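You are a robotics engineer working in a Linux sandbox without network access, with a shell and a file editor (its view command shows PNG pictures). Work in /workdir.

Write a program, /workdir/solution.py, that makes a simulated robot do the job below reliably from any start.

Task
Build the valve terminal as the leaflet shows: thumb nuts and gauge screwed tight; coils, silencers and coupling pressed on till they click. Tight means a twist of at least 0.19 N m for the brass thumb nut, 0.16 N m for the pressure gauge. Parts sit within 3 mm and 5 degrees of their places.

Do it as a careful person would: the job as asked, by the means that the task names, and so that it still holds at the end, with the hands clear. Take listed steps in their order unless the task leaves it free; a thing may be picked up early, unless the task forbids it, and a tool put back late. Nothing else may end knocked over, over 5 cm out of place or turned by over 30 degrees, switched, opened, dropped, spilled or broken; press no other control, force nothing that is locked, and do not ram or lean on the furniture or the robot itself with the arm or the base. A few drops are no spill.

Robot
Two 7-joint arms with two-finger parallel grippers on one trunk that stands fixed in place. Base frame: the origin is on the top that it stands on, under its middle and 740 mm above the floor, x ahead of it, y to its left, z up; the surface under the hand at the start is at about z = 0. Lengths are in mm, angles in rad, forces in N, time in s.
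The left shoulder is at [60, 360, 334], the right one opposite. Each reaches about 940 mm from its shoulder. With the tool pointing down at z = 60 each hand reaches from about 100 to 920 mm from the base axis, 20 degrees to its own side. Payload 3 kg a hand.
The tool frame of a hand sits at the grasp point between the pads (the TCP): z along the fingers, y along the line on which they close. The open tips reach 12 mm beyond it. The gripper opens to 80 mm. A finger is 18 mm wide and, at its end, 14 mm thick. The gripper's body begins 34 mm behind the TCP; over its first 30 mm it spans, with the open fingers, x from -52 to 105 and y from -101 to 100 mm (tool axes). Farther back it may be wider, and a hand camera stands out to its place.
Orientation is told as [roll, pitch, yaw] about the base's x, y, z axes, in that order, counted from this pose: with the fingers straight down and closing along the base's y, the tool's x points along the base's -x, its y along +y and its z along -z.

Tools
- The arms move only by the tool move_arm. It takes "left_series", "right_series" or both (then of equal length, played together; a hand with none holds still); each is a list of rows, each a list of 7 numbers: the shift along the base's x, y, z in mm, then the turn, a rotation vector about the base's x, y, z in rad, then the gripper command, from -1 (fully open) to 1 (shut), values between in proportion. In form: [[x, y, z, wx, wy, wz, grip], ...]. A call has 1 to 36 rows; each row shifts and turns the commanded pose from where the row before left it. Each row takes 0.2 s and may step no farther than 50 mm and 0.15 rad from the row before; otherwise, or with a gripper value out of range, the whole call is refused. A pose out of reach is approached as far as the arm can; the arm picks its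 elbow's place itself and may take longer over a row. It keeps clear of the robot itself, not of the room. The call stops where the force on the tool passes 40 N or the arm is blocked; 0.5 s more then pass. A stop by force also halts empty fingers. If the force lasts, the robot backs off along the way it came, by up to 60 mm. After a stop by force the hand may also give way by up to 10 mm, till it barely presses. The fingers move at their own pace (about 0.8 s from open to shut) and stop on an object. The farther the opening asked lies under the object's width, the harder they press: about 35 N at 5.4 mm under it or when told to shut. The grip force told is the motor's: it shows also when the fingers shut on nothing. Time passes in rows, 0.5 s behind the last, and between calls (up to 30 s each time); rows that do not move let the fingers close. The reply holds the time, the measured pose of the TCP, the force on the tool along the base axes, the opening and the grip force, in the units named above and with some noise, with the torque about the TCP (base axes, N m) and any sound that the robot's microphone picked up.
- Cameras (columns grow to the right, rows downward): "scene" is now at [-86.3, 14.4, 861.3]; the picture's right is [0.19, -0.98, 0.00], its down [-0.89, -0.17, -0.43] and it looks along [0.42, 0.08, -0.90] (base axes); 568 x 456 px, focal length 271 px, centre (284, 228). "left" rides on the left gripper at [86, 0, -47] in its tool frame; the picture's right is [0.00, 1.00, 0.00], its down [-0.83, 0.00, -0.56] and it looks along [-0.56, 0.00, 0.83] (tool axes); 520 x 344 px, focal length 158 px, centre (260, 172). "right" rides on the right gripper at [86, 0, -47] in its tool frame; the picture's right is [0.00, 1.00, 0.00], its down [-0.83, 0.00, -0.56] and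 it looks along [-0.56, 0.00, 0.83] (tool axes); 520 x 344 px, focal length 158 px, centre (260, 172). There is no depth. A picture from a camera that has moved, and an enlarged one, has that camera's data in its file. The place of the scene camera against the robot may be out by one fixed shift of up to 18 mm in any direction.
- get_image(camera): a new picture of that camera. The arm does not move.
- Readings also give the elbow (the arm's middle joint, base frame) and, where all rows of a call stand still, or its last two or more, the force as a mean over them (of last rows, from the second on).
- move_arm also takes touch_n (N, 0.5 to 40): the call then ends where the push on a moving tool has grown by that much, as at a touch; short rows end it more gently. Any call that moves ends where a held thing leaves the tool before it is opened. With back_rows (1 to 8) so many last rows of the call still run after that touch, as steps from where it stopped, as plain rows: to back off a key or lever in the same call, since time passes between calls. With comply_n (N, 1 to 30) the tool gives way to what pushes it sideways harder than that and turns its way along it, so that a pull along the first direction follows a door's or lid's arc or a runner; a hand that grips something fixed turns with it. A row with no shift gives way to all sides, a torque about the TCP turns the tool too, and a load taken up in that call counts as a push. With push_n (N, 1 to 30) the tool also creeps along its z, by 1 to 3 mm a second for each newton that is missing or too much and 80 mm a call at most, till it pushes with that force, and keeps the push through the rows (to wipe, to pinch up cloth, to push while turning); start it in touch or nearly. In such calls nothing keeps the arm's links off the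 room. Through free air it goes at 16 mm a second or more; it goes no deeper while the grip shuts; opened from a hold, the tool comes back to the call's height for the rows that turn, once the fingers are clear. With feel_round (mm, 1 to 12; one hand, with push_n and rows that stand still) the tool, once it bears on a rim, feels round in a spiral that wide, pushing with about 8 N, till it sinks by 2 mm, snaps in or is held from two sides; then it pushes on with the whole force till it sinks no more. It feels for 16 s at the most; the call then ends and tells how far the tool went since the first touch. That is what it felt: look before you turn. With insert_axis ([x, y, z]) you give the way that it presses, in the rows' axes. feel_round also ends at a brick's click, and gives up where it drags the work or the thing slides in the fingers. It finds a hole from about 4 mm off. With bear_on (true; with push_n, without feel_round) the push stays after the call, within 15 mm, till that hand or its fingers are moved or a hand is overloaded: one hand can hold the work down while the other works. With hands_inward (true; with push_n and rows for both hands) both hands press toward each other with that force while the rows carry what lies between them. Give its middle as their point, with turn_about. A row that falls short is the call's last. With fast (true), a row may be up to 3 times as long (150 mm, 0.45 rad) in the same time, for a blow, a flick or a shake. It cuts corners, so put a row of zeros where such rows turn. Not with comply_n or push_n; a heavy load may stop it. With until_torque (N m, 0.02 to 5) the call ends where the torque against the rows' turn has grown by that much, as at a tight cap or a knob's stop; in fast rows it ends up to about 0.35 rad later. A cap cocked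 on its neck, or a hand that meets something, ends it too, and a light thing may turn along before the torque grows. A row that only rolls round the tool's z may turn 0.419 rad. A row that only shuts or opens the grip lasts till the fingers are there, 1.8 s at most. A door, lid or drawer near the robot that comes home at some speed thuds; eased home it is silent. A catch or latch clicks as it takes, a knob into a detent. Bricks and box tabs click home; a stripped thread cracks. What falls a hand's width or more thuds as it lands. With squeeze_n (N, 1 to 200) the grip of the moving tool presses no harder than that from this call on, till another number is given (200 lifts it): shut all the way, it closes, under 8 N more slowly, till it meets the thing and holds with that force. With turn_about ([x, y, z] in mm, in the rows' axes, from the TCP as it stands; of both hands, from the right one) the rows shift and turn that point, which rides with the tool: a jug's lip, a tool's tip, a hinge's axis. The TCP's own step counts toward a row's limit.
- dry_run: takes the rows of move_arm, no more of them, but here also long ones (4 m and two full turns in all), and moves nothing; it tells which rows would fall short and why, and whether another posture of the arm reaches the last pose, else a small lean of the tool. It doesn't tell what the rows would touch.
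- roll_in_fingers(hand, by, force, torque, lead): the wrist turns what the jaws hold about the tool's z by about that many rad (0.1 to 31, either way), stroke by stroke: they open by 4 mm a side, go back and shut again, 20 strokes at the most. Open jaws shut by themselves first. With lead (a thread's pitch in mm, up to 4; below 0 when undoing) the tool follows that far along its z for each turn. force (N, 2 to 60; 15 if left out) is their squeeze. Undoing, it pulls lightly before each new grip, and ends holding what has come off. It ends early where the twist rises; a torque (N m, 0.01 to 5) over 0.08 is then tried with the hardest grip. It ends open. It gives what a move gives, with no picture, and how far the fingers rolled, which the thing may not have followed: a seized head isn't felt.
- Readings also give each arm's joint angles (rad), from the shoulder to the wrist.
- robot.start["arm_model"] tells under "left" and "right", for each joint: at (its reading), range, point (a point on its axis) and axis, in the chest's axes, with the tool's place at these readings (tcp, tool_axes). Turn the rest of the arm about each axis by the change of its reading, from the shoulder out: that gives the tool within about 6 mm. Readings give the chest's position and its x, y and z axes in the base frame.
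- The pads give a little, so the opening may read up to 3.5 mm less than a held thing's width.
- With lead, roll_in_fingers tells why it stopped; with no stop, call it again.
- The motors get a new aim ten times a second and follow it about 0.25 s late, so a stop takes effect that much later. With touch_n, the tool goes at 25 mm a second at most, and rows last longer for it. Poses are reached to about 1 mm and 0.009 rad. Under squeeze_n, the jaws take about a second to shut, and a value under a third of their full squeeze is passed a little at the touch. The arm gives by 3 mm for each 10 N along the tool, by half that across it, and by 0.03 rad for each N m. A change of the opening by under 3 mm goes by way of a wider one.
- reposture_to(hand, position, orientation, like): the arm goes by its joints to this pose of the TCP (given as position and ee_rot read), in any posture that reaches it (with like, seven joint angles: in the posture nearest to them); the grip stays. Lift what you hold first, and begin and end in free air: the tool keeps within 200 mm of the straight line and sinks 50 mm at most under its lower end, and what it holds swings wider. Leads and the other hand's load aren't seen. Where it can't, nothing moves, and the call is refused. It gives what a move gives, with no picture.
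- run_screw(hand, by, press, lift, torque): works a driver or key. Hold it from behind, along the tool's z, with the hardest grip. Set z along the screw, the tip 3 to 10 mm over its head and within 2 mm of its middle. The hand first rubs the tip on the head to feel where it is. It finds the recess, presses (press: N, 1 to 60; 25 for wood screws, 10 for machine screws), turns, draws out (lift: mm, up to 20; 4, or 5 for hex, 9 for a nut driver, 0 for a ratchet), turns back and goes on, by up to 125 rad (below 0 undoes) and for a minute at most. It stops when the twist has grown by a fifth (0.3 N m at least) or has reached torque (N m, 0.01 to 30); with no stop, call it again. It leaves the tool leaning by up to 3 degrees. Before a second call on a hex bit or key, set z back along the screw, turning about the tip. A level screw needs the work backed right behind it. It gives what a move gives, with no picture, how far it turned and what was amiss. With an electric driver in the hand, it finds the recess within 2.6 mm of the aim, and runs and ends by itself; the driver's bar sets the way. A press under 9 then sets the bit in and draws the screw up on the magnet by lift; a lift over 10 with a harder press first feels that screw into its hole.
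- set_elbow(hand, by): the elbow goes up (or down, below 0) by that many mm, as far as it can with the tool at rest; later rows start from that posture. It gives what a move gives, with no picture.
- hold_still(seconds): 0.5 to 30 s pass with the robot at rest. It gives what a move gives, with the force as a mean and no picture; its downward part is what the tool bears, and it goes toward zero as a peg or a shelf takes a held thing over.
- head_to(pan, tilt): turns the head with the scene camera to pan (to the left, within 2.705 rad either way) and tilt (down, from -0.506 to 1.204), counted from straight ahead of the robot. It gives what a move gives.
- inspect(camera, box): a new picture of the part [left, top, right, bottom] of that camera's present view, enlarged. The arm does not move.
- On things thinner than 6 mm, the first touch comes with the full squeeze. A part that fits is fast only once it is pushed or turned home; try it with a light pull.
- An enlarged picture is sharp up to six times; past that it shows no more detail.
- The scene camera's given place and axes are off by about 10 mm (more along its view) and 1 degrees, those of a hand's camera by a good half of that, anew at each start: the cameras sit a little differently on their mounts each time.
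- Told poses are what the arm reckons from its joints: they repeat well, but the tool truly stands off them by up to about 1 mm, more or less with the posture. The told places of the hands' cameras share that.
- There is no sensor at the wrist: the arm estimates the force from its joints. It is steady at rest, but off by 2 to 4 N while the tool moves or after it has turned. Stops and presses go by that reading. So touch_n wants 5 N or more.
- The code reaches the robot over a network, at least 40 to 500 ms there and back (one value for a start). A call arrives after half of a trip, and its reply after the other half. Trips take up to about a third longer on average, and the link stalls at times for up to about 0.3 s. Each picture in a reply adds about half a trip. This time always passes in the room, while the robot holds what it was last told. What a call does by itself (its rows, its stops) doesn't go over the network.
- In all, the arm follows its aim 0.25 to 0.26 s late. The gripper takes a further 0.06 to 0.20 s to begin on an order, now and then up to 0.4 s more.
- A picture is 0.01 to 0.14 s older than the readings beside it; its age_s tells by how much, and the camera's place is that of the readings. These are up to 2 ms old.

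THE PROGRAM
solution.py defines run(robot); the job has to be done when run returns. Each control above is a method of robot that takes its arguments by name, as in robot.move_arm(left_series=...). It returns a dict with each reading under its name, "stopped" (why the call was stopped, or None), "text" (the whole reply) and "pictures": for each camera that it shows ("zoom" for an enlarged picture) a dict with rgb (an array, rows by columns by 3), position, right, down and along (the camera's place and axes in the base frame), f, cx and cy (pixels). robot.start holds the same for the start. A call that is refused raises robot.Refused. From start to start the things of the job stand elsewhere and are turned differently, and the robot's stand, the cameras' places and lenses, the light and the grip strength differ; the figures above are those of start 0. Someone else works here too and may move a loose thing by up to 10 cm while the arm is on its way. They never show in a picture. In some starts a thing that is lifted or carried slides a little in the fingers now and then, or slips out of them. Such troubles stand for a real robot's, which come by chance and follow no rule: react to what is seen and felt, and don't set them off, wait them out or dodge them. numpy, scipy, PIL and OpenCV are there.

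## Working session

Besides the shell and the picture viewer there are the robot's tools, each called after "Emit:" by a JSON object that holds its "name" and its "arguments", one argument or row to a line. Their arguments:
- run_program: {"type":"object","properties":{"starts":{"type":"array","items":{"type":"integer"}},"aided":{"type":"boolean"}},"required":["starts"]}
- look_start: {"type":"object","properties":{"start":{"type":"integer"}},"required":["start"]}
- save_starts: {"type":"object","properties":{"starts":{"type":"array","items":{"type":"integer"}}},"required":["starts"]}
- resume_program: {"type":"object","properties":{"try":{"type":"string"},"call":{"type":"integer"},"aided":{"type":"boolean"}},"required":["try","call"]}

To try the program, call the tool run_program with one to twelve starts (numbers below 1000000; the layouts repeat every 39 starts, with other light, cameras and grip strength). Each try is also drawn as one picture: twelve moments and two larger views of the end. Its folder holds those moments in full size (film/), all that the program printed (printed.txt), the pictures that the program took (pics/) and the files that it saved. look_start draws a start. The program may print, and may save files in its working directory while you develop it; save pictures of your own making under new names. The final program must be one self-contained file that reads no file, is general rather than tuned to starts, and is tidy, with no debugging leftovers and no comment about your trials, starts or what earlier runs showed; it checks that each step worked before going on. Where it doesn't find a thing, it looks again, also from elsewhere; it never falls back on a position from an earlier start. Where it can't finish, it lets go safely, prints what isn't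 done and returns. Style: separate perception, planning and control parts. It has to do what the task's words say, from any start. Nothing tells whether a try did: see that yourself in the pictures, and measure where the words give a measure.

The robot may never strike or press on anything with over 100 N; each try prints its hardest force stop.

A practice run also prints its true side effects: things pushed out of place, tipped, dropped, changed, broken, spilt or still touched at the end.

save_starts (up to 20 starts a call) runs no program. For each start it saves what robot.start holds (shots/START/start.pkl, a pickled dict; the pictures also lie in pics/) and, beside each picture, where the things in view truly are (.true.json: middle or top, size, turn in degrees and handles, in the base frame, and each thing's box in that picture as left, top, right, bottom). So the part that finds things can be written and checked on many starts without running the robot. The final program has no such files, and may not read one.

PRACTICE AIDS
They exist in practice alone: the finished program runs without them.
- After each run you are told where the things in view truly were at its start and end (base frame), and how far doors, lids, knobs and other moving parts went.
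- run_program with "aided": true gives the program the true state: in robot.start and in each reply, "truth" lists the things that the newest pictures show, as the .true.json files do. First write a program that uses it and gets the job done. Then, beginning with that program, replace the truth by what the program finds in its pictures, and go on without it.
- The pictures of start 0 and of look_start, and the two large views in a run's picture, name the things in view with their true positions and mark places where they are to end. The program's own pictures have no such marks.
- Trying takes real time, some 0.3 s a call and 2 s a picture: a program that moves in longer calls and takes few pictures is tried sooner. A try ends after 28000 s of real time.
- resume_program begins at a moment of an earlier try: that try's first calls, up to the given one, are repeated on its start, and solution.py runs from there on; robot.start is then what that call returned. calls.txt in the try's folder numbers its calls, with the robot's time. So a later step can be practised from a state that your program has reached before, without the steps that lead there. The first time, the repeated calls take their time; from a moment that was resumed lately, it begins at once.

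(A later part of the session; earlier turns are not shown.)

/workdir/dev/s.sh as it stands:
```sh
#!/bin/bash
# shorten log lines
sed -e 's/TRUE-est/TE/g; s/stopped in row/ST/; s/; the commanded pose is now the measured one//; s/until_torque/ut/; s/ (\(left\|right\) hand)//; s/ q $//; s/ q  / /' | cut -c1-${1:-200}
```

Emit:
{"name": "run_program", "arguments": {
  "starts": [27,66,160,121,91,83,93,45],
  "aided": true
}}

```text
start 27: the program ran to its end; ended at 1806 s after 1013 calls; force stops 0; side effects: none; picture: runs/045_start27/film.png
truly, at the start (base frame, mm): seal plate middle [179.0, 54.0, 12.0], turned -81.0 degrees; solenoid valve middle [448.0, 197.0, 26.0], turned 107.0 degrees; seal plate middle [174.0, 106.0, 12.0], turned -94.0 degrees; solenoid valve middle [285.0, 165.0, 26.0], turned 108.0 degrees; seal plate middle [175.0, 168.0, 12.0], turned -89.0 degrees; blanking block middle [11.0, 188.0, 14.0], turned 49.0 degrees; seal plate middle [185.0, 224.0, 12.0], turned -89.0 degrees; solenoid valve middle [-27.0, -121.0, 26.0], turned 167.0 degrees; clamp bar middle [274.0, -560.0, 4.0], turned 180.0 degrees; brass thumb nut middle [65.0, -240.0, 8.0], turned -119.0 degrees; brass thumb nut middle [120.0, -258.0, 8.0], turned 93.0 degrees; valve coil middle [391.0, 266.0, 14.0], turned -164.0 degrees; valve coil middle [258.0, 90.0, 14.0], turned 77.0 degrees; valve coil middle [424.0, -98.0, 14.0], turned 19.0 degrees; pressure gauge middle [414.0, -414.0, 17.0], turned 114.0 degrees; silencer middle [393.0, -339.0, 23.0], turned 54.0 degrees
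truly, at the end (base frame, mm): solenoid valve middle [255.0, -84.0, 58.0], turned -90.0 degrees; solenoid valve middle [255.0, -128.0, 58.0], turned -90.0 degrees; blanking block middle [255.0, -172.0, 46.0], turned 90.0 degrees; seal plate middle [255.0, -216.0, 30.0], turned -89.0 degrees; solenoid valve middle [254.0, -195.0, 57.0], turned -90.0 degrees; clamp bar middle [248.0, -149.0, 69.0], turned -85.0 degrees; brass thumb nut middle [253.0, -289.0, 8.0], turned 64.0 degrees; brass thumb nut middle [239.0, -42.0, 76.0], turned 15.0 degrees; valve coil middle [391.0, 266.0, 14.0], turned -164.0 degrees; valve coil middle [258.0, 90.0, 14.0], turned 77.0 degrees; valve coil middle [424.0, -98.0, 14.0], turned 19.0 degrees; pressure gauge middle [414.0, -414.0, 17.0], turned 114.0 degrees; silencer middle [31.0, -175.0, 23.0], turned 111.0 degrees; silencer middle [393.0, -339.0, 23.0], turned 54.0 degrees; hose coupling middle [355.0, -273.0, 17.0], turned 145.0 degrees; cylinder housing middle [255.0, 790.0, 13.0], turned -90.0 degrees
^^^^^^^^^^^^^^^^^
  File "solution.py", line 1838, in hop
    reply = self.read(self.robot.reposture_to(hand=self.side, position=tool[:3, 3].tolist(),
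                      ~~~~~~~~~~~~~~~~~~~~~~~^^^^^^^^^^^^^^^^^^^^^^^^^^^^^^^^^^^^^^^^^^^^^^^
                                              orientation=angles.tolist(), like=end.tolist()))
                                              ^^^^^^^^^^^^^^^^^^^^^^^^^^^^^^^^^^^^^^^^^^^^^^^
  File "solution.py", line 2318, in g
    if s.t > s.limit: raise SystemError('dev limit')
                      ^^^^^^^^^^^^^^^^^^^^^^^^^^^^^^
SystemError: dev limit

start 66: the program ran to its end; ended at 2001 s after 938 calls; force stops 1, the hardest at 40 N; side effects: none; picture: runs/045_start66/film.png
truly, at the start (base frame, mm): seal plate middle [179.0, 54.0, 12.0], turned -81.0 degrees; solenoid valve middle [448.0, 197.0, 26.0], turned 107.0 degrees; seal plate middle [174.0, 106.0, 12.0], turned -94.0 degrees; solenoid valve middle [285.0, 165.0, 26.0], turned 108.0 degrees; seal plate middle [175.0, 168.0, 12.0], turned -89.0 degrees; blanking block middle [11.0, 188.0, 14.0], turned 49.0 degrees; seal plate middle [185.0, 224.0, 12.0], turned -89.0 degrees; solenoid valve middle [-27.0, -121.0, 26.0], turned 167.0 degrees; clamp bar middle [274.0, -560.0, 4.0], turned 180.0 degrees; brass thumb nut middle [65.0, -240.0, 8.0], turned -119.0 degrees; brass thumb nut middle [120.0, -258.0, 8.0], turned 93.0 degrees; valve coil middle [391.0, 266.0, 14.0], turned -164.0 degrees; valve coil middle [258.0, 90.0, 14.0], turned 77.0 degrees; valve coil middle [424.0, -98.0, 14.0], turned 19.0 degrees; pressure gauge middle [414.0, -414.0, 17.0], turned 114.0 degrees; silencer middle [31.0, -175.0, 23.0], turned 111.0 degrees
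truly, at the end (base frame, mm): solenoid valve middle [255.0, -84.0, 57.0], turned -90.0 degrees; solenoid valve middle [255.0, -128.0, 57.0], turned -90.0 degrees; blanking block middle [255.0, -172.0, 46.0], turned -90.0 degrees; solenoid valve middle [255.0, -216.0, 57.0], turned -90.0 degrees; clamp bar middle [239.0, -150.0, 64.0], turned -90.0 degrees; brass thumb nut middle [239.0, -258.0, 75.0], turned -150.0 degrees; brass thumb nut middle [239.0, -42.0, 75.0], turned 21.0 degrees; valve coil middle [269.0, -216.0, 74.0], turned 32.0 degrees; valve coil middle [269.0, -84.0, 74.0], turned 17.0 degrees; valve coil middle [269.0, -128.0, 74.0], turned -32.0 degrees; pressure gauge middle [187.0, -180.0, 38.0], turned 107.0 degrees; silencer middle [187.0, -240.0, 39.0], turned 58.0 degrees; silencer middle [187.0, -60.0, 39.0], turned 92.0 degrees; hose coupling middle [187.0, -120.0, 33.0], turned -155.0 degrees

start 160: the program ran to its end; ended at 1674 s after 888 calls; force stops 1, the hardest at 40 N; side effects: none; picture: runs/045_start160/film.png
truly, at the start (base frame, mm): seal plate middle [235.0, 102.0, 12.0], turned -91.0 degrees; solenoid valve middle [497.0, 207.0, 26.0], turned 179.0 degrees; seal plate middle [229.0, 146.0, 12.0], turned -93.0 degrees; solenoid valve middle [337.0, 269.0, 26.0], turned -52.0 degrees; seal plate middle [225.0, 215.0, 12.0], turned -88.0 degrees; blanking block middle [318.0, 135.0, 14.0], turned -87.0 degrees; seal plate middle [230.0, 266.0, 12.0], turned -90.0 degrees; solenoid valve middle [390.0, 86.0, 26.0], turned -175.0 degrees; clamp bar middle [404.0, -295.0, 4.0], turned -94.0 degrees; brass thumb nut middle [42.0, -241.0, 8.0], turned -73.0 degrees; brass thumb nut middle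 [382.0, -120.0, 8.0], turned -122.0 degrees; valve coil middle [369.0, 3.0, 14.0], turned -121.0 degrees; valve coil middle [114.0, 62.0, 14.0], turned -169.0 degrees; valve coil middle [454.0, -200.0, 14.0], turned -163.0 degrees; pressure gauge middle [331.0, -299.0, 17.0], turned -59.0 degrees; silencer middle [274.0, -338.0, 23.0], turned -46.0 degrees
truly, at the end (base frame, mm): solenoid valve middle [305.0, -78.0, 57.0], turned -90.0 degrees; seal plate middle [305.0, -122.0, 30.0], turned 90.0 degrees; solenoid valve middle [305.0, -166.0, 57.0], turned -90.0 degrees; blanking block middle [305.0, -122.0, 46.0], turned -90.0 degrees; seal plate middle [305.0, -166.0, 30.0], turned -89.0 degrees; solenoid valve middle [305.0, -34.0, 57.0], turned -90.0 degrees; clamp bar middle [289.0, -100.0, 64.0], turned 90.0 degrees; brass thumb nut middle [289.0, -208.0, 75.0], turned -116.0 degrees; brass thumb nut middle [289.0, 8.0, 75.0], turned 50.0 degrees; valve coil middle [319.0, -34.0, 74.0], turned 60.0 degrees; valve coil middle [319.0, -166.0, 74.0], turned -64.0 degrees; valve coil middle [319.0, -78.0, 74.0], turned -178.0 degrees; pressure gauge middle [237.0, -130.0, 38.0], turned -175.0 degrees; silencer middle [237.0, -190.0, 39.0], turned -23.0 degrees

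start 121: the program ran to its end; ended at 781 s after 390 calls; force stops 0; side effects: none; picture: runs/045_start121/film.png
truly, at the start (base frame, mm): seal plate middle [235.0, 102.0, 12.0], turned -91.0 degrees; solenoid valve middle [497.0, 207.0, 26.0], turned 179.0 degrees; seal plate middle [229.0, 146.0, 12.0], turned -93.0 degrees; solenoid valve middle [337.0, 269.0, 26.0], turned -52.0 degrees; seal plate middle [225.0, 215.0, 12.0], turned -88.0 degrees; blanking block middle [318.0, 135.0, 14.0], turned -87.0 degrees; seal plate middle [230.0, 266.0, 12.0], turned -90.0 degrees; solenoid valve middle [390.0, 86.0, 26.0], turned -175.0 degrees; clamp bar middle [404.0, -295.0, 4.0], turned -94.0 degrees; brass thumb nut middle [42.0, -241.0, 8.0], turned -73.0 degrees; brass thumb nut middle [382.0, -120.0, 8.0], turned -122.0 degrees; valve coil middle [369.0, 3.0, 14.0], turned -121.0 degrees; valve coil middle [114.0, 62.0, 14.0], turned -169.0 degrees; valve coil middle [454.0, -200.0, 14.0], turned -163.0 degrees; pressure gauge middle [331.0, -299.0, 17.0], turned -59.0 degrees; silencer middle [274.0, -338.0, 23.0], turned -46.0 degrees
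truly, at the end (base frame, mm): seal plate middle [305.0, -34.0, 30.0], turned 90.0 degrees; solenoid valve middle [497.0, 207.0, 26.0], turned 179.0 degrees; seal plate middle [305.0, -122.0, 30.0], turned 90.0 degrees; solenoid valve middle [337.0, 269.0, 26.0], turned -52.0 degrees; seal plate middle [305.0, -78.0, 30.0], turned -90.0 degrees; blanking block middle [318.0, 135.0, 14.0], turned -87.0 degrees; solenoid valve middle [390.0, 86.0, 26.0], turned -175.0 degrees; clamp bar middle [404.0, -295.0, 4.0], turned -94.0 degrees; brass thumb nut middle [42.0, -241.0, 8.0], turned -73.0 degrees; brass thumb nut middle [417.0, -79.0, 8.0], turned -137.0 degrees; valve coil middle [369.0, 3.0, 14.0], turned -121.0 degrees; valve coil middle [114.0, 62.0, 14.0], turned -169.0 degrees; valve coil middle [454.0, -200.0, 14.0], turned -163.0 degrees; pressure gauge middle [331.0, -299.0, 17.0], turned -59.0 degrees; silencer middle [192.0, 19.0, 23.0], turned 121.0 degrees; silencer middle [274.0, -338.0, 23.0], turned -46.0 degrees
^^^^^^^^^^^^^^^^^
  File "solution.py", line 1838, in hop
    reply = self.read(self.robot.reposture_to(hand=self.side, position=tool[:3, 3].tolist(),
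                      ~~~~~~~~~~~~~~~~~~~~~~~^^^^^^^^^^^^^^^^^^^^^^^^^^^^^^^^^^^^^^^^^^^^^^^
                                              orientation=angles.tolist(), like=end.tolist()))
                                              ^^^^^^^^^^^^^^^^^^^^^^^^^^^^^^^^^^^^^^^^^^^^^^^
  File "solution.py", line 2318, in g
    if s.t > s.limit: raise SystemError('dev limit')
                      ^^^^^^^^^^^^^^^^^^^^^^^^^^^^^^
SystemError: dev limit

start 91: the program ran to its end; ended at 1483 s after 865 calls; force stops 0; side effects: none; picture: runs/045_start91/film.png
truly, at the start (base frame, mm): seal plate middle [283.0, 104.0, 12.0], turned -92.0 degrees; solenoid valve middle [556.0, 234.0, 26.0], turned -54.0 degrees; seal plate middle [282.0, 167.0, 12.0], turned -83.0 degrees; solenoid valve middle [350.0, 282.0, 26.0], turned 152.0 degrees; seal plate middle [276.0, 214.0, 12.0], turned -85.0 degrees; blanking block middle [118.0, 182.0, 14.0], turned -19.0 degrees; seal plate middle [280.0, 266.0, 12.0], turned -90.0 degrees; solenoid valve middle [446.0, 57.0, 26.0], turned 29.0 degrees; clamp bar middle [486.0, -450.0, 4.0], turned 157.0 degrees; brass thumb nut middle [494.0, -187.0, 8.0], turned -163.0 degrees; brass thumb nut middle [97.0, -246.0, 8.0], turned -161.0 degrees; valve coil middle [142.0, -19.0, 14.0], turned -161.0 degrees; valve coil middle [88.0, 102.0, 14.0], turned 81.0 degrees; valve coil middle [98.0, 46.0, 14.0], turned -118.0 degrees; pressure gauge middle [599.0, -360.0, 17.0], turned -60.0 degrees; silencer middle [448.0, -317.0, 23.0], turned 112.0 degrees
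truly, at the end (base frame, mm): solenoid valve middle [355.0, -166.0, 57.0], turned -90.0 degrees; solenoid valve middle [355.0, -34.0, 57.0], turned -90.0 degrees; seal plate middle [355.0, -122.0, 30.0], turned 90.0 degrees; blanking block middle [355.0, -122.0, 46.0], turned -90.0 degrees; seal plate middle [355.0, -166.0, 30.0], turned -90.0 degrees; solenoid valve middle [355.0, -78.0, 57.0], turned -90.0 degrees; clamp bar middle [339.0, -101.0, 64.0], turned -90.0 degrees; brass thumb nut middle [339.0, 8.0, 75.0], turned 178.0 degrees; brass thumb nut middle [339.0, -208.0, 75.0], turned 160.0 degrees; valve coil middle [369.0, -34.0, 74.0], turned 84.0 degrees; valve coil middle [369.0, -78.0, 74.0], turned -49.0 degrees; valve coil middle [369.0, -166.0, 74.0], turned 72.0 degrees; pressure gauge middle [287.0, -130.0, 38.0], turned -37.0 degrees; silencer middle [287.0, -10.0, 39.0], turned 135.0 degrees; silencer middle [287.0, -190.0, 39.0], turned 118.0 degrees; hose coupling middle [287.0, -70.0, 33.0], turned 168.0 degrees

start 83: the program ran to its end; ended at 1625 s after 899 calls; force stops 1, the hardest at 40 N; side effects: none; picture: runs/045_start83/film.png
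truly, at the start (base frame, mm): seal plate middle [230.0, 192.0, 12.0], turned -86.0 degrees; solenoid valve middle [412.0, -33.0, 26.0], turned -150.0 degrees; seal plate middle [232.0, 245.0, 12.0], turned -97.0 degrees; solenoid valve middle [495.0, 338.0, 26.0], turned 80.0 degrees; seal plate middle [230.0, 322.0, 12.0], turned -90.0 degrees; blanking block middle [229.0, 431.0, 14.0], turned 121.0 degrees; seal plate middle [230.0, 366.0, 12.0], turned -90.0 degrees; solenoid valve middle [403.0, 381.0, 26.0], turned -136.0 degrees; clamp bar middle [447.0, -240.0, 4.0], turned 91.0 degrees; brass thumb nut middle [432.0, 36.0, 8.0], turned -1.0 degrees; brass thumb nut middle [175.0, -377.0, 8.0], turned -77.0 degrees; valve coil middle [300.0, 239.0, 14.0], turned 28.0 degrees; valve coil middle [129.0, 199.0, 14.0], turned -79.0 degrees; valve coil middle [412.0, 183.0, 14.0], turned -20.0 degrees; pressure gauge middle [315.0, -318.0, 17.0], turned 89.0 degrees; silencer middle [301.0, -207.0, 23.0], turned -103.0 degrees
truly, at the end (base frame, mm): seal plate middle [305.0, 66.0, 30.0], turned 90.0 degrees; solenoid valve middle [305.0, 66.0, 57.0], turned -90.0 degrees; solenoid valve middle [305.0, 22.0, 57.0], turned -90.0 degrees; seal plate middle [305.0, -22.0, 30.0], turned -90.0 degrees; blanking block middle [305.0, -22.0, 46.0], turned -90.0 degrees; seal plate middle [305.0, -66.0, 30.0], turned -89.0 degrees; solenoid valve middle [305.0, -66.0, 57.0], turned -90.0 degrees; clamp bar middle [289.0, 0.0, 64.0], turned -90.0 degrees; brass thumb nut middle [289.0, 108.0, 75.0], turned -62.0 degrees; brass thumb nut middle [289.0, -108.0, 75.0], turned -1.0 degrees; valve coil middle [319.0, 22.0, 74.0], turned 13.0 degrees; valve coil middle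 [319.0, -66.0, 74.0], turned -169.0 degrees; valve coil middle [319.0, 66.0, 74.0], turned 11.0 degrees; pressure gauge middle [237.0, -30.0, 38.0], turned 141.0 degrees; silencer middle [237.0, 90.0, 39.0], turned 159.0 degrees; silencer middle [237.0, -90.0, 39.0], turned 10.0 degrees

start 93: the program ran to its end; ended at 1694 s after 931 calls; force stops 2, the hardest at 49 N; side effects: none; picture: runs/045_start93/film.png
truly, at the start (base frame, mm): seal plate middle [179.0, 42.0, 12.0], turned -104.0 degrees; solenoid valve middle [293.0, 41.0, 26.0], turned -79.0 degrees; seal plate middle [178.0, 102.0, 12.0], turned -81.0 degrees; solenoid valve middle [378.0, -99.0, 26.0], turned -18.0 degrees; seal plate middle [188.0, 171.0, 12.0], turned -88.0 degrees; blanking block middle [37.0, 189.0, 14.0], turned 38.0 degrees; seal plate middle [180.0, 216.0, 12.0], turned -90.0 degrees; solenoid valve middle [368.0, 299.0, 26.0], turned -71.0 degrees; clamp bar middle [450.0, -387.0, 4.0], turned 172.0 degrees; brass thumb nut middle [141.0, -135.0, 8.0], turned -156.0 degrees; brass thumb nut middle [233.0, -330.0, 8.0], turned 135.0 degrees; valve coil middle [357.0, -10.0, 14.0], turned 85.0 degrees; valve coil middle [370.0, -197.0, 14.0], turned 89.0 degrees; valve coil middle [332.0, 107.0, 14.0], turned -97.0 degrees; pressure gauge middle [220.0, -556.0, 17.0], turned 120.0 degrees; silencer middle [278.0, -450.0, 23.0], turned -143.0 degrees
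truly, at the end (base frame, mm): solenoid valve middle [255.0, -84.0, 57.0], turned -90.0 degrees; solenoid valve middle [255.0, -216.0, 57.0], turned -90.0 degrees; blanking block middle [255.0, -172.0, 46.0], turned 90.0 degrees; solenoid valve middle [255.0, -128.0, 57.0], turned -90.0 degrees; clamp bar middle [238.0, -150.0, 64.0], turned -90.0 degrees; brass thumb nut middle [239.0, -42.0, 75.0], turned 26.0 degrees; brass thumb nut middle [239.0, -258.0, 75.0], turned 165.0 degrees; valve coil middle [269.0, -128.0, 74.0], turned 101.0 degrees; valve coil middle [269.0, -84.0, 74.0], turned 103.0 degrees; valve coil middle [269.0, -216.0, 74.0], turned -50.0 degrees; pressure gauge middle [187.0, -180.0, 38.0], turned -135.0 degrees; silencer middle [187.0, -240.0, 39.0], turned 104.0 degrees; silencer middle [187.0, -60.0, 39.0], turned -126.0 degrees; hose coupling middle [187.0, -120.0, 33.0], turned -111.0 degrees

start 45: the program ran to its end; ended at 1477 s after 766 calls; force stops 0; side effects: none; picture: runs/045_start45/film.png
truly, at the start (base frame, mm): seal plate middle [280.0, -2.0, 12.0], turned -90.0 degrees; solenoid valve middle [404.0, 60.0, 26.0], turned 101.0 degrees; seal plate middle [276.0, 66.0, 12.0], turned -99.0 degrees; solenoid valve middle [100.0, -46.0, 26.0], turned 53.0 degrees; seal plate middle [287.0, 115.0, 12.0], turned -87.0 degrees; blanking block middle [141.0, 230.0, 14.0], turned 52.0 degrees; seal plate middle [274.0, 166.0, 12.0], turned -88.0 degrees; solenoid valve middle [393.0, 135.0, 26.0], turned 97.0 degrees; clamp bar middle [432.0, -148.0, 4.0], turned -80.0 degrees; brass thumb nut middle [216.0, -238.0, 8.0], turned -97.0 degrees; brass thumb nut middle [379.0, -381.0, 8.0],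 turned 100.0 degrees; valve coil middle [299.0, 236.0, 14.0], turned 109.0 degrees; valve coil middle [238.0, -186.0, 14.0], turned -90.0 degrees; valve coil middle [541.0, 138.0, 14.0], turned -2.0 degrees; pressure gauge middle [597.0, -429.0, 17.0], turned 19.0 degrees; silencer middle [333.0, -361.0, 23.0], turned -62.0 degrees
truly, at the end (base frame, mm): solenoid valve middle [355.0, -178.0, 57.0], turned -90.0 degrees; solenoid valve middle [355.0, -266.0, 57.0], turned -90.0 degrees; seal plate middle [355.0, -266.0, 30.0], turned -90.0 degrees; blanking block middle [355.0, -222.0, 46.0], turned -89.0 degrees; seal plate middle [355.0, -222.0, 30.0], turned 90.0 degrees; solenoid valve middle [355.0, -134.0, 57.0], turned -89.0 degrees; clamp bar middle [339.0, -199.0, 64.0], turned -90.0 degrees; brass thumb nut middle [339.0, -308.0, 75.0], turned -8.0 degrees; brass thumb nut middle [339.0, -92.0, 75.0], turned -77.0 degrees; valve coil middle [369.0, -266.0, 74.0], turned -161.0 degrees; valve coil middle [369.0, -178.0, 74.0], turned -135.0 degrees; valve coil middle [369.0, -134.0, 74.0], turned 28.0 degrees; pressure gauge middle [287.0, -230.0, 38.0], turned -138.0 degrees; silencer middle [287.0, -290.0, 39.0], turned -48.0 degrees; silencer middle [287.0, -110.0, 39.0], turned 107.0 degrees; hose coupling middle [287.0, -170.0, 33.0], turned -2.0 degrees
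```

```bash
cd /workdir && cat dev/sum.sh && cat dev/r.sh && dev/sum.sh 045 | cut -c1-220 | head -120
```

```text
#!/bin/bash
# sum.sh RUN : mishaps and force stops per start
for f in /workdir/runs/$1*/out.txt; do echo "--- $(basename $(dirname $f)) $(tail -1 $f | cut -c1-60) refused $(grep -c REFUSED $f)"
awk '/^==/{s=$3} /^trying again|^giving up|Error|leant on/{sub(/trying again: (the )?/,""); if (/leant on/) $0="LEANT"; print "  " NR " s" s " " substr($0,1,80)} /passed its limit/&&/^  #/{print "  " NR " s" s " FORCE STOP"}' $f | uniq -f1 | head -${2:-12}; done
#!/bin/bash
sed -e "s/'//g; s/reposture_to {hand: \([lr]\)[a-z]*, position: /RP \1 /; s/, orientation: [^]]*\], like://; s/F \[[^]]*\] T [-0-9.]* //; s/ it found no way there; nothing moved//; s/\(\.[0-9]\)[0-9]\([],]\)/\1\2/g" | /workdir/dev/s.sh ${1:-170}
--- 045_start121 END t781 real 1619 cpu 457 refused 0
  237 s3 right arm was stopped: stopped (right hand): the held thing left the tool; the c
  510 s3     if s.t > s.limit: raise SystemError('dev limit')
  512 s3 SystemError: dev limit
--- 045_start160 END t1674 real 2425 cpu 324 refused 56
  182 s1 FORCE STOP
  722 s14 left arm was stopped: stopped in row 1 (left hand): the held thing left the tool
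  744 s14 left arm was stopped: stopped in row 7 (left hand): the force on the tool change
  814 s15 right arm finds no way to [ 237. -130.  114.]
  923 s15 left arm finds no way to [ 156. -270.  133.]
  992 s15 right arm finds no way to [ 161. -272.  135.]
--- 045_start27 END t1806 real 2844 cpu 356 refused 1
  387 s6 left arm was stopped: stopped in row 3 (left hand): the held thing left the tool
  445 s7 left arm finds no way to [513. 188. 126.]
  634 s10 thumb nut stays 5.4 mm short of its seat
  648 s10 thumb nut stays 5.8 mm short of its seat
  677 s10 left arm was stopped: stopped in row 13 (left hand): the held thing left the too
  763 s10 thumb nut stays 6.5 mm short of its seat
  818 s10 thumb nut stays 5.0 mm short of its seat
  836 s10 thumb nut stays 4.4 mm short of its seat
  902 s11 left arm was stopped: stopped in row 4 (left hand): the force on the tool change
  915 s11 fingers closed to 19.5 mm on the thumb nut
  931 s11 right arm was stopped: stopped in row 4 (right hand): the force on the tool chan
  961 s11 fingers closed to 5.3 mm on the thumb nut
--- 045_start45 END t1477 real 2095 cpu 201 refused 8
  842 s15 left arm finds no way to [ 219. -381.  130.]
  853 s15 left arm fell short of [ 218. -381.   54.]
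  861 s15 right arm finds no way to [ 218. -382.  134.]
--- 045_start66 END t2001 real 3192 cpu 518 refused 1
  111 s0 thumb nut does not lie as it was seen
  254 s3 FORCE STOP
  339 s6 left arm finds no way to [  9. 188. 118.]
  350 s6 left arm finds no way to [  9. 188. 120.]
  447 s7 left arm finds no way to [ -28. -121.  126.]
  466 s7 left arm finds no way to [369.  65. 125.]
  468 s7 left arm finds no way to [369. 137. 125.]
  470 s7 left arm finds no way to [467. 165. 125.]
  472 s7 left arm finds no way to [390.  -7. 125.]
  474 s7 left arm finds no way to [370. 139. 125.]
  476 s7 left arm finds no way to [368.  64. 125.]
  478 s7 left arm finds no way to [465. 165. 125.]
--- 045_start83 END t1625 real 2424 cpu 231 refused 0
  280 s3 seal plate stays 15.6 mm short of its seat
  430 s6 blanking block does not lie as it was seen
  730 s11 FORCE STOP
  731 s11 right arm was stopped: stopped in row 2 (right hand): the force on the tool pass
  783 s11 twist on the thumb nut does not rise to 0.19 N m
  1028 s17 left arm finds no way to [400. -93. 118.]
  1048 s17 right arm finds no way to [400. -93. 118.]
  1093 s17 right arm finds no way to [230. -90. 137.]
--- 045_start91 END t1483 real 2317 cpu 305 refused 0
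  225 s4 right arm was stopped: stopped in row 5 (right hand): the held thing left the to
  285 s5 left arm was stopped: stopped in row 3 (left hand): the held thing left the tool
  797 s11 left arm was stopped: stopped in row 15 (left hand): the held thing left the too
  852 s12 valve coil does not lie as it was seen
--- 045_start93 END t1694 real 2531 cpu 366 refused 3
  263 s3 FORCE STOP
  293 s4 left arm was stopped: stopped in row 5 (left hand): the held thing left the tool
  367 s5 FORCE STOP
  391 s6 left arm finds no way to [ 40. 189. 119.]
  414 s6 blanking block does not lie as it was seen
  422 s6 right arm finds no way to [-22. 166. 124.]
  425 s6 right arm finds no way to [-22. 166. 132.]
  1098 s17 right arm finds no way to [ 186. -239.  143.]
```

```bash
cd /workdir && sed -n 205,300p runs/045_start121/out.txt | dev/r.sh 200
```

```text
  #161 t247  {right: 23} [306.2, -123.8, 113.5] [0.0, 0.004, -1.557] o 55.4 q [2.6, 0.4, -1.7, 2.8, 1.0, 0.5, 1.7]
  #162 t248  {right: 2} [306.3, -123.8, 65.6] [0.002, 0.004, -1.567] o 55.4
  #163 inspect right [181, 183, 349, 295]
fit_load: plate(0.1,-0.0,9.2 y90.0 t179.9 m1.00) -> plate(-1.4,-0.0,9.0 y90.1 t179.9 m0.31) TE [-0.3  0.1  0.4] y90.0 t0 
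  #164 t250  {right: 4, touch_n: 8} [306.5, -122.3, 53.5] [0.002, 0.004, -1.567] o 55.4
  #165 t252  {right: 9, touch_n: 6} [306.1, -122.0, 47.6] [0.002, 0.004, -1.567] o 55.4 q [2.0, 0.4, -1.0, 2.8, 1.2, 0.4, 1.5] ST 7: the force on the tool changed by as much as was asked; the commande
  #166 t254  {right: 9, push_n: 8, comply_n: 3} [305.7, -121.3, 40.7] [-0.002, 0.005, -1.567] o 55.4 q [2.0, 0.5, -0.9, 2.7, 1.3, 0.4, 1.4]
  #167 t256  {right: 6, push_n: 8, comply_n: 3} [305.7, -121.3, 40.5] [0.0, 0.004, -1.567] o 55.4
  #168 t258  {right: 1} [305.6, -121.3, 40.6] [0.0, 0.004, -1.567] o 70.6
  #169 t259  {right: 4} [305.4, -122.0, 111.8] [0.0, 0.004, -1.567] o 70.6
  #170 inspect right [208, 132, 319, 206]
fit_seated: plate(306.0,-123.3,28.0 y0.2 t0.0 m1.00) -> plate(305.8,-123.4,27.5 y0.5 t0.2 m0.99) TE [-1.   1.3  0. ] y90.0 t0 
== put_on 3 seal plate call 170 t259
plan: seal plate of 1: right cost 21.5 plate(231.3,264.4,10.0 y-179.9 t0.0 m0.91) [231.3,263.6,25.3 h90 l17] w56 o74.0 c1.5 cpu3.1
  #171 dry ok
  #172 t269  {right: 25} [231.1, 263.1, 117.2] [0.003, -0.302, 1.576] o 74.5 q [1.5, 0.5, -0.2, 2.0, 0.5, 0.3, -0.7]
  #173 inspect right [143, 31, 384, 191]
take_stock: plate(231.6,264.6,9.9 y-179.7 t0.0 m0.91) cpu1.1
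plan: seal plate of 1: right cost 21.4 plate(231.6,264.6,9.9 y-179.7 t0.0 m0.91) [231.7,263.7,25.2 h90 l17] w56 o74.0 c1.4 cpu2.2
  #174 t274  {right: 4} [231.7, 263.5, 35.8] [0.003, -0.3, 1.574] o 74.5
  #175 inspect right [181, 153, 348, 263]
fit_resting: plate(231.6,264.6,9.9 y-179.7 t0.0 m0.91) -> plate(231.4,265.1,9.8 y-179.6 t0.1 m0.97) TE [-1.4  0.9  0.2] y-90.0 t0 
fit[fetch]: plate(231.4,265.1,9.8 y-179.6 t0.1 m0.97) -> plate(231.5,264.9,9.7 y-179.7 t0.2 m0.95)  TE [-1.5  1.1  0.3] y-90.0 t0
  #176 t275  {right: 1} [231.9, 263.1, 35.6] [0.003, -0.3, 1.574] o 74.5
  #177 t276  {right: 3, touch_n: 8} [232.5, 263.3, 25.0] [0.004, -0.302, 1.574] o 74.5
  #178 t277  {right: 1, touch_n: 8} [232.3, 263.2, 24.9] [0.003, -0.3, 1.574] o 74.5
  #179 t278  {right: 1, touch_n: 8} [231.2, 264.6, 25.1] [0.003, -0.3, 1.574] o 74.5
  #180 t280  {right: 1} [231.3, 263.6, 24.5] [0.003, -0.3, 1.574] o 55.1
  #181 t281  {right: 5} [231.1, 263.4, 116.9] [0.003, -0.3, 1.574] o 55.1
  #182 t284 RP r [471.9, 81.5, 237.8] [0.7, 0.1, 0.0, 2.1, 0.3, 0.6, -0.6]} [472.5, 81.2, 238.3] [0.147, -0.274, 1.094] o 54.7 q [0.7, 0.2, 0.0, 2.1, 0.4, 0.6, -0.6]
  #183 t286 RP r [562.1, -202.2, 337.7] [-0.0, -0.1, 0.2, 2.2, 0.2, 0.9, -0.5]} [561.7, -202.4, 338.0] [0.089, -0.181, 0.667] o 54.7 q [0.0, -0.1, 0.2, 2.2, 0.2, 0.9, -0.6]
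  #184 t289 RP r [396.0, -708.2, 100.0] [-0.1, 0.3, -0.5, 2.5, 0.5, 0.1, 0.3]} [402.6, -702.7, 102.0] [0.126, -0.194, -1.546] o 0.0 q [-0.2, 0.3, -0.5, 2.6, 0.5, 0.1, 0.4] heard: thud stopped: the hel
trying again: the right arm was stopped: stopped: the held thing left the tool
  #185 t290  {right: 1} [403.0, -702.3, 101.9] [0.126, -0.196, -1.546] o 7.9
  #186 t291  {right: 2} [403.2, -702.4, 121.9] [0.126, -0.194, -1.546] o 7.9
  #187 dry ok
  #188 t293  {right: 3} [403.0, -682.3, 149.9] [0.002, -0.002, -1.565] o 79.9
  #189 inspect right [0, 0, 264, 175]
  #190 inspect right [0, 110, 264, 284]
  #191 inspect right [256, 0, 520, 175]
  #192 inspect right [256, 110, 520, 284]
take_stock:  cpu1.9
  #193 dry ok
  #194 t300  {right: 15} [385.9, -712.0, 149.6] [0.002, 0.002, 0.531] o 79.9 q [-0.2, 0.1, -0.6, 2.5, 0.1, 0.6, -1.5]
  #195 inspect right [0, 0, 264, 175]
  #196 inspect right [0, 123, 264, 298]
  #197 inspect right [256, 0, 520, 175]
  #198 inspect right [256, 123, 520, 298]
take_stock:  cpu2.0
  #199 dry ok
  #200 t307  {right: 16} [403.0, -683.0, 149.8] [0.002, 0.001, -1.574] o 79.9 q [0.1, 0.1, -0.8, 2.5, 0.2, 0.6, 0.7]
  #201 inspect right [0, 0, 264, 175]
  #202 inspect right [0, 110, 264, 285]
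  #203 inspect right [256, 0, 520, 175]
  #204 inspect right [256, 110, 520, 285]
take_stock:  cpu1.9
  #205 t312 RP r [447.9, -623.4, 140.5] [-0.0, 0.1, -0.5, 2.3, 0.0, 0.7, 0.5]} [448.2, -623.5, 140.0] [-0.1, 0.119, -1.131] o 79.9 q [-0.1, 0.2, -0.5, 2.4, 0.1, 0.8, 0.5]
  #206 t315 RP r [256.9, -785.6, 199.1] [-0.9, 0.0, -0.2, 2.3, 0.0, 0.8, 0.3]} [257.7, -785.3, 199.0] [-0.004, 0.134, -1.5] o 79.9 q [-0.8, 0.0, -0.4, 2.4, 0.1, 0.9, 0.3]
  #207 t317 RP r [-1.8, -819.0, 266.6] [-1.7, -0.1, 0.0, 2.3, 0.0, 0.9, 0.1]} [-1.9, -818.8, 266.7] [0.052, 0.073, -1.904] o 79.9 q [-1.7, -0.1, -0.0, 2.4, 0.1, 0.9, 0.1]
  #208 t319 RP r [-232.8, -698.1, 324.5] [-2.6, -0.3, 0.3, 2.4, 0.1, 1.0, -0.0]} [-232.0, -697.4, 324.3] [-0.003, 0.007, -2.306] o 79.9 q [-2.5, -0.3, 0.2, 2.4, 0.1, 1.0, -0.0]
  #209 head_to 0 1.2
  #210 get_image scene
  #211 inspect scene [141, 130, 261, 226]
  #212 inspect scene [141, 222, 261, 319]
  #213 inspect scene [249, 130, 369, 226]
  #214 inspect scene [249, 222, 369, 319]
  #215 inspect scene [357, 130, 477, 226]
  #216 inspect scene [357, 222, 477, 319]
take_stock: nut(416.1,-80.3,0.0 y-45.2 t0.0 m0.99) coil(115.7,61.6,0.0 y89.1 t0.0 m0.98) coil(452.2,-201.3,-0.0 y156.0 t0.0 m0.78) nut(44.3,-243.9,0.0 y115.2 t0.0 m0.97) silencer(275.2,-340.5,-0.0 y70
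  #217 dry ok
  #218 t338  {right: 28} [174.9, -692.6, 219.8] [0.003, 0.003, 1.569] o 79.9 q [-1.4, -0.4, 0.1, 2.8, 0.1, 0.7, -2.9]
  #219 inspect right [76, 121, 304, 272]
  #220 inspect right [218, 121, 446, 272]
take_stock: silencer(273.1,-339.4,-0.0 y66.2 t0.0 m0.91) cpu2.2
  #221 t343 RP r [52.3, -746.9, 253.6] [-1.7, -0.3, 0.1, 2.6, 0.0, 0.8, -1.9]} [52.0, -746.7, 253.7] [0.004, 0.003, 0.274] o 79.9 q [-1.7, -0.4, 0.1, 2.7, 0.0, 0.8, -1.9]
  #222 t345 RP r [-90.5, -750.8, 288.6] [-2.1, -0.3, 0.2, 2.5, 0.0, 0.9, -0.9]} [-91.0, -751.0, 288.7] [0.004, 0.005, -1.018] o 79.9 q [-2.1, -0.3, 0.1, 2.5, 0.1, 0.9, -1.0]
  #223 t347 RP r [-232.8, -698.1, 324.5] [-2.6, -0.3, 0.3, 2.4, 0.1, 1.0, -0.0]} [-232.7, -698.2, 324.6] [0.0, 0.005, -2.304] o 79.9 q [-2.5, -0.3, 0.2, 2.4, 0.1, 1.0, -0.0]
  #224 t378 RP l [-232.8, 698.1, 324.5] [-2.6, -0.3, 0.3, 2.4, 0.1, 1.0, -0.0]} [-233.0, 697.5, 324.2] [0.0, 0.011, 2.304] o 40.0 q [-2.5, -0.3, 0.2, 2.4, 0.1, 1.0, -0.0]
  #225 dry ok
  #226 t383  {right: 18} [-244.6, -372.3, 221.9] [0.023, -0.049, 0.004] o 79.9 q [-2.5, -0.7, -0.7, 2.9, -0.5, 1.0, -2.7]
  #227 inspect right [71, 113, 298, 263]
  #228 inspect right [215, 113, 442, 263]
take_stock: nut(42.4,-241.2,0.0 y115.1 t0.0 m1.00) cpu0.7
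  #229 t387 RP r [-144.7, -675.8, 315.7] [-1.7, -0.5, -0.3, 2.6, -0.3, 1.0, -2.2]} [-144.5, -676.5, 315.5] [0.124, 0.096, 0.422] o 79.9 q [-1.7, -0.5, -0.3, 2.6, -0.4, 1.1, -2.2]
  #230 t390 RP r [286.1, -730.0, 383.5] [-0.9, -0.3, 0.0, 2.3, -0.1, 1.1, -1.8]} [285.3, -730.6, 383.7] [0.056, 0.173, 0.933] o 79.9 q [-1.0, -0.4, 0.0, 2.3, -0.2, 1.2, -1.8]
  #231 t393 RP r [544.8, -281.4, 421.7] [-0.2, -0.2, 0.3, 2.0, -0.0, 1.3, -1.3]} [545.0, -282.7, 421.8] [0.0, 0.096, 1.522] o 79.9 q [-0.2, -0.2, 0.4, 2.1, -0.0, 1.3, -1.4]
  #232 t396 RP r [187.0, 170.7, 463.7] [0.5, -0.0, 0.7, 1.7, 0.1, 1.4, -0.9]} [188.0, 170.9, 463.8] [0.096, -0.091, 2.171] o 79.9 q [0.5, -0.1, 0.8, 1.8, 0.2, 1.4, -0.9]
  #233 t398 RP r [345.5, 304.7, 220.0] [1.1, 0.6, 0.0, 1.4, -0.0, 1.0, -1.4]} [345.5, 305.0, 219.9] [-0.002, -0.002, 2.6] o 79.9 q [1.1, 0.7, 0.1, 1.4, -0.0, 1.1, -1.4]
  #234 dry ok
  #235 t399  {right: 1} [345.8, 304.3, 220.3] [0.002, 0.002, 2.618] o 79.9
  #236 inspect right [113, 36, 377, 211]
  #237 inspect right [113, 141, 377, 316]
take_stock: valve(338.6,267.4,-0.0 y38.5 t0.0 m0.74) cpu2.1
  #238 t406 RP r [521.8, -109.6, 453.6] [0.6, -0.0, 0.0, 1.7, -0.4, 1.5, -1.6]} [521.7, -108.6, 453.5] [0.262, 0.398, 2.429] o 79.9 q [0.7, -0.0, -0.0, 1.8, -0.4, 1.6, -1.7]
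  #239 t408 RP r [586.3, -371.0, 281.7] [0.0, 0.0, -0.0, 2.1, -0.2, 1.0, -0.8]} [586.7, -370.6, 281.3] [-0.023, 0.206, 1.018] o 79.9 q [0.3, 0.0, -0.3, 2.1, -0.2, 1.1, -0.9]
  #240 t411 RP r [450.9, -626.5, 150.0] [-0.5, 0.1, -0.1, 2.4, 0.0, 0.5, -0.0]} [451.1, -626.4, 150.5] [-0.002, 0.0, -0.522] o 79.9 q [-0.5, 0.1, -0.1, 2.5, 0.0, 0.6, -0.1]
```

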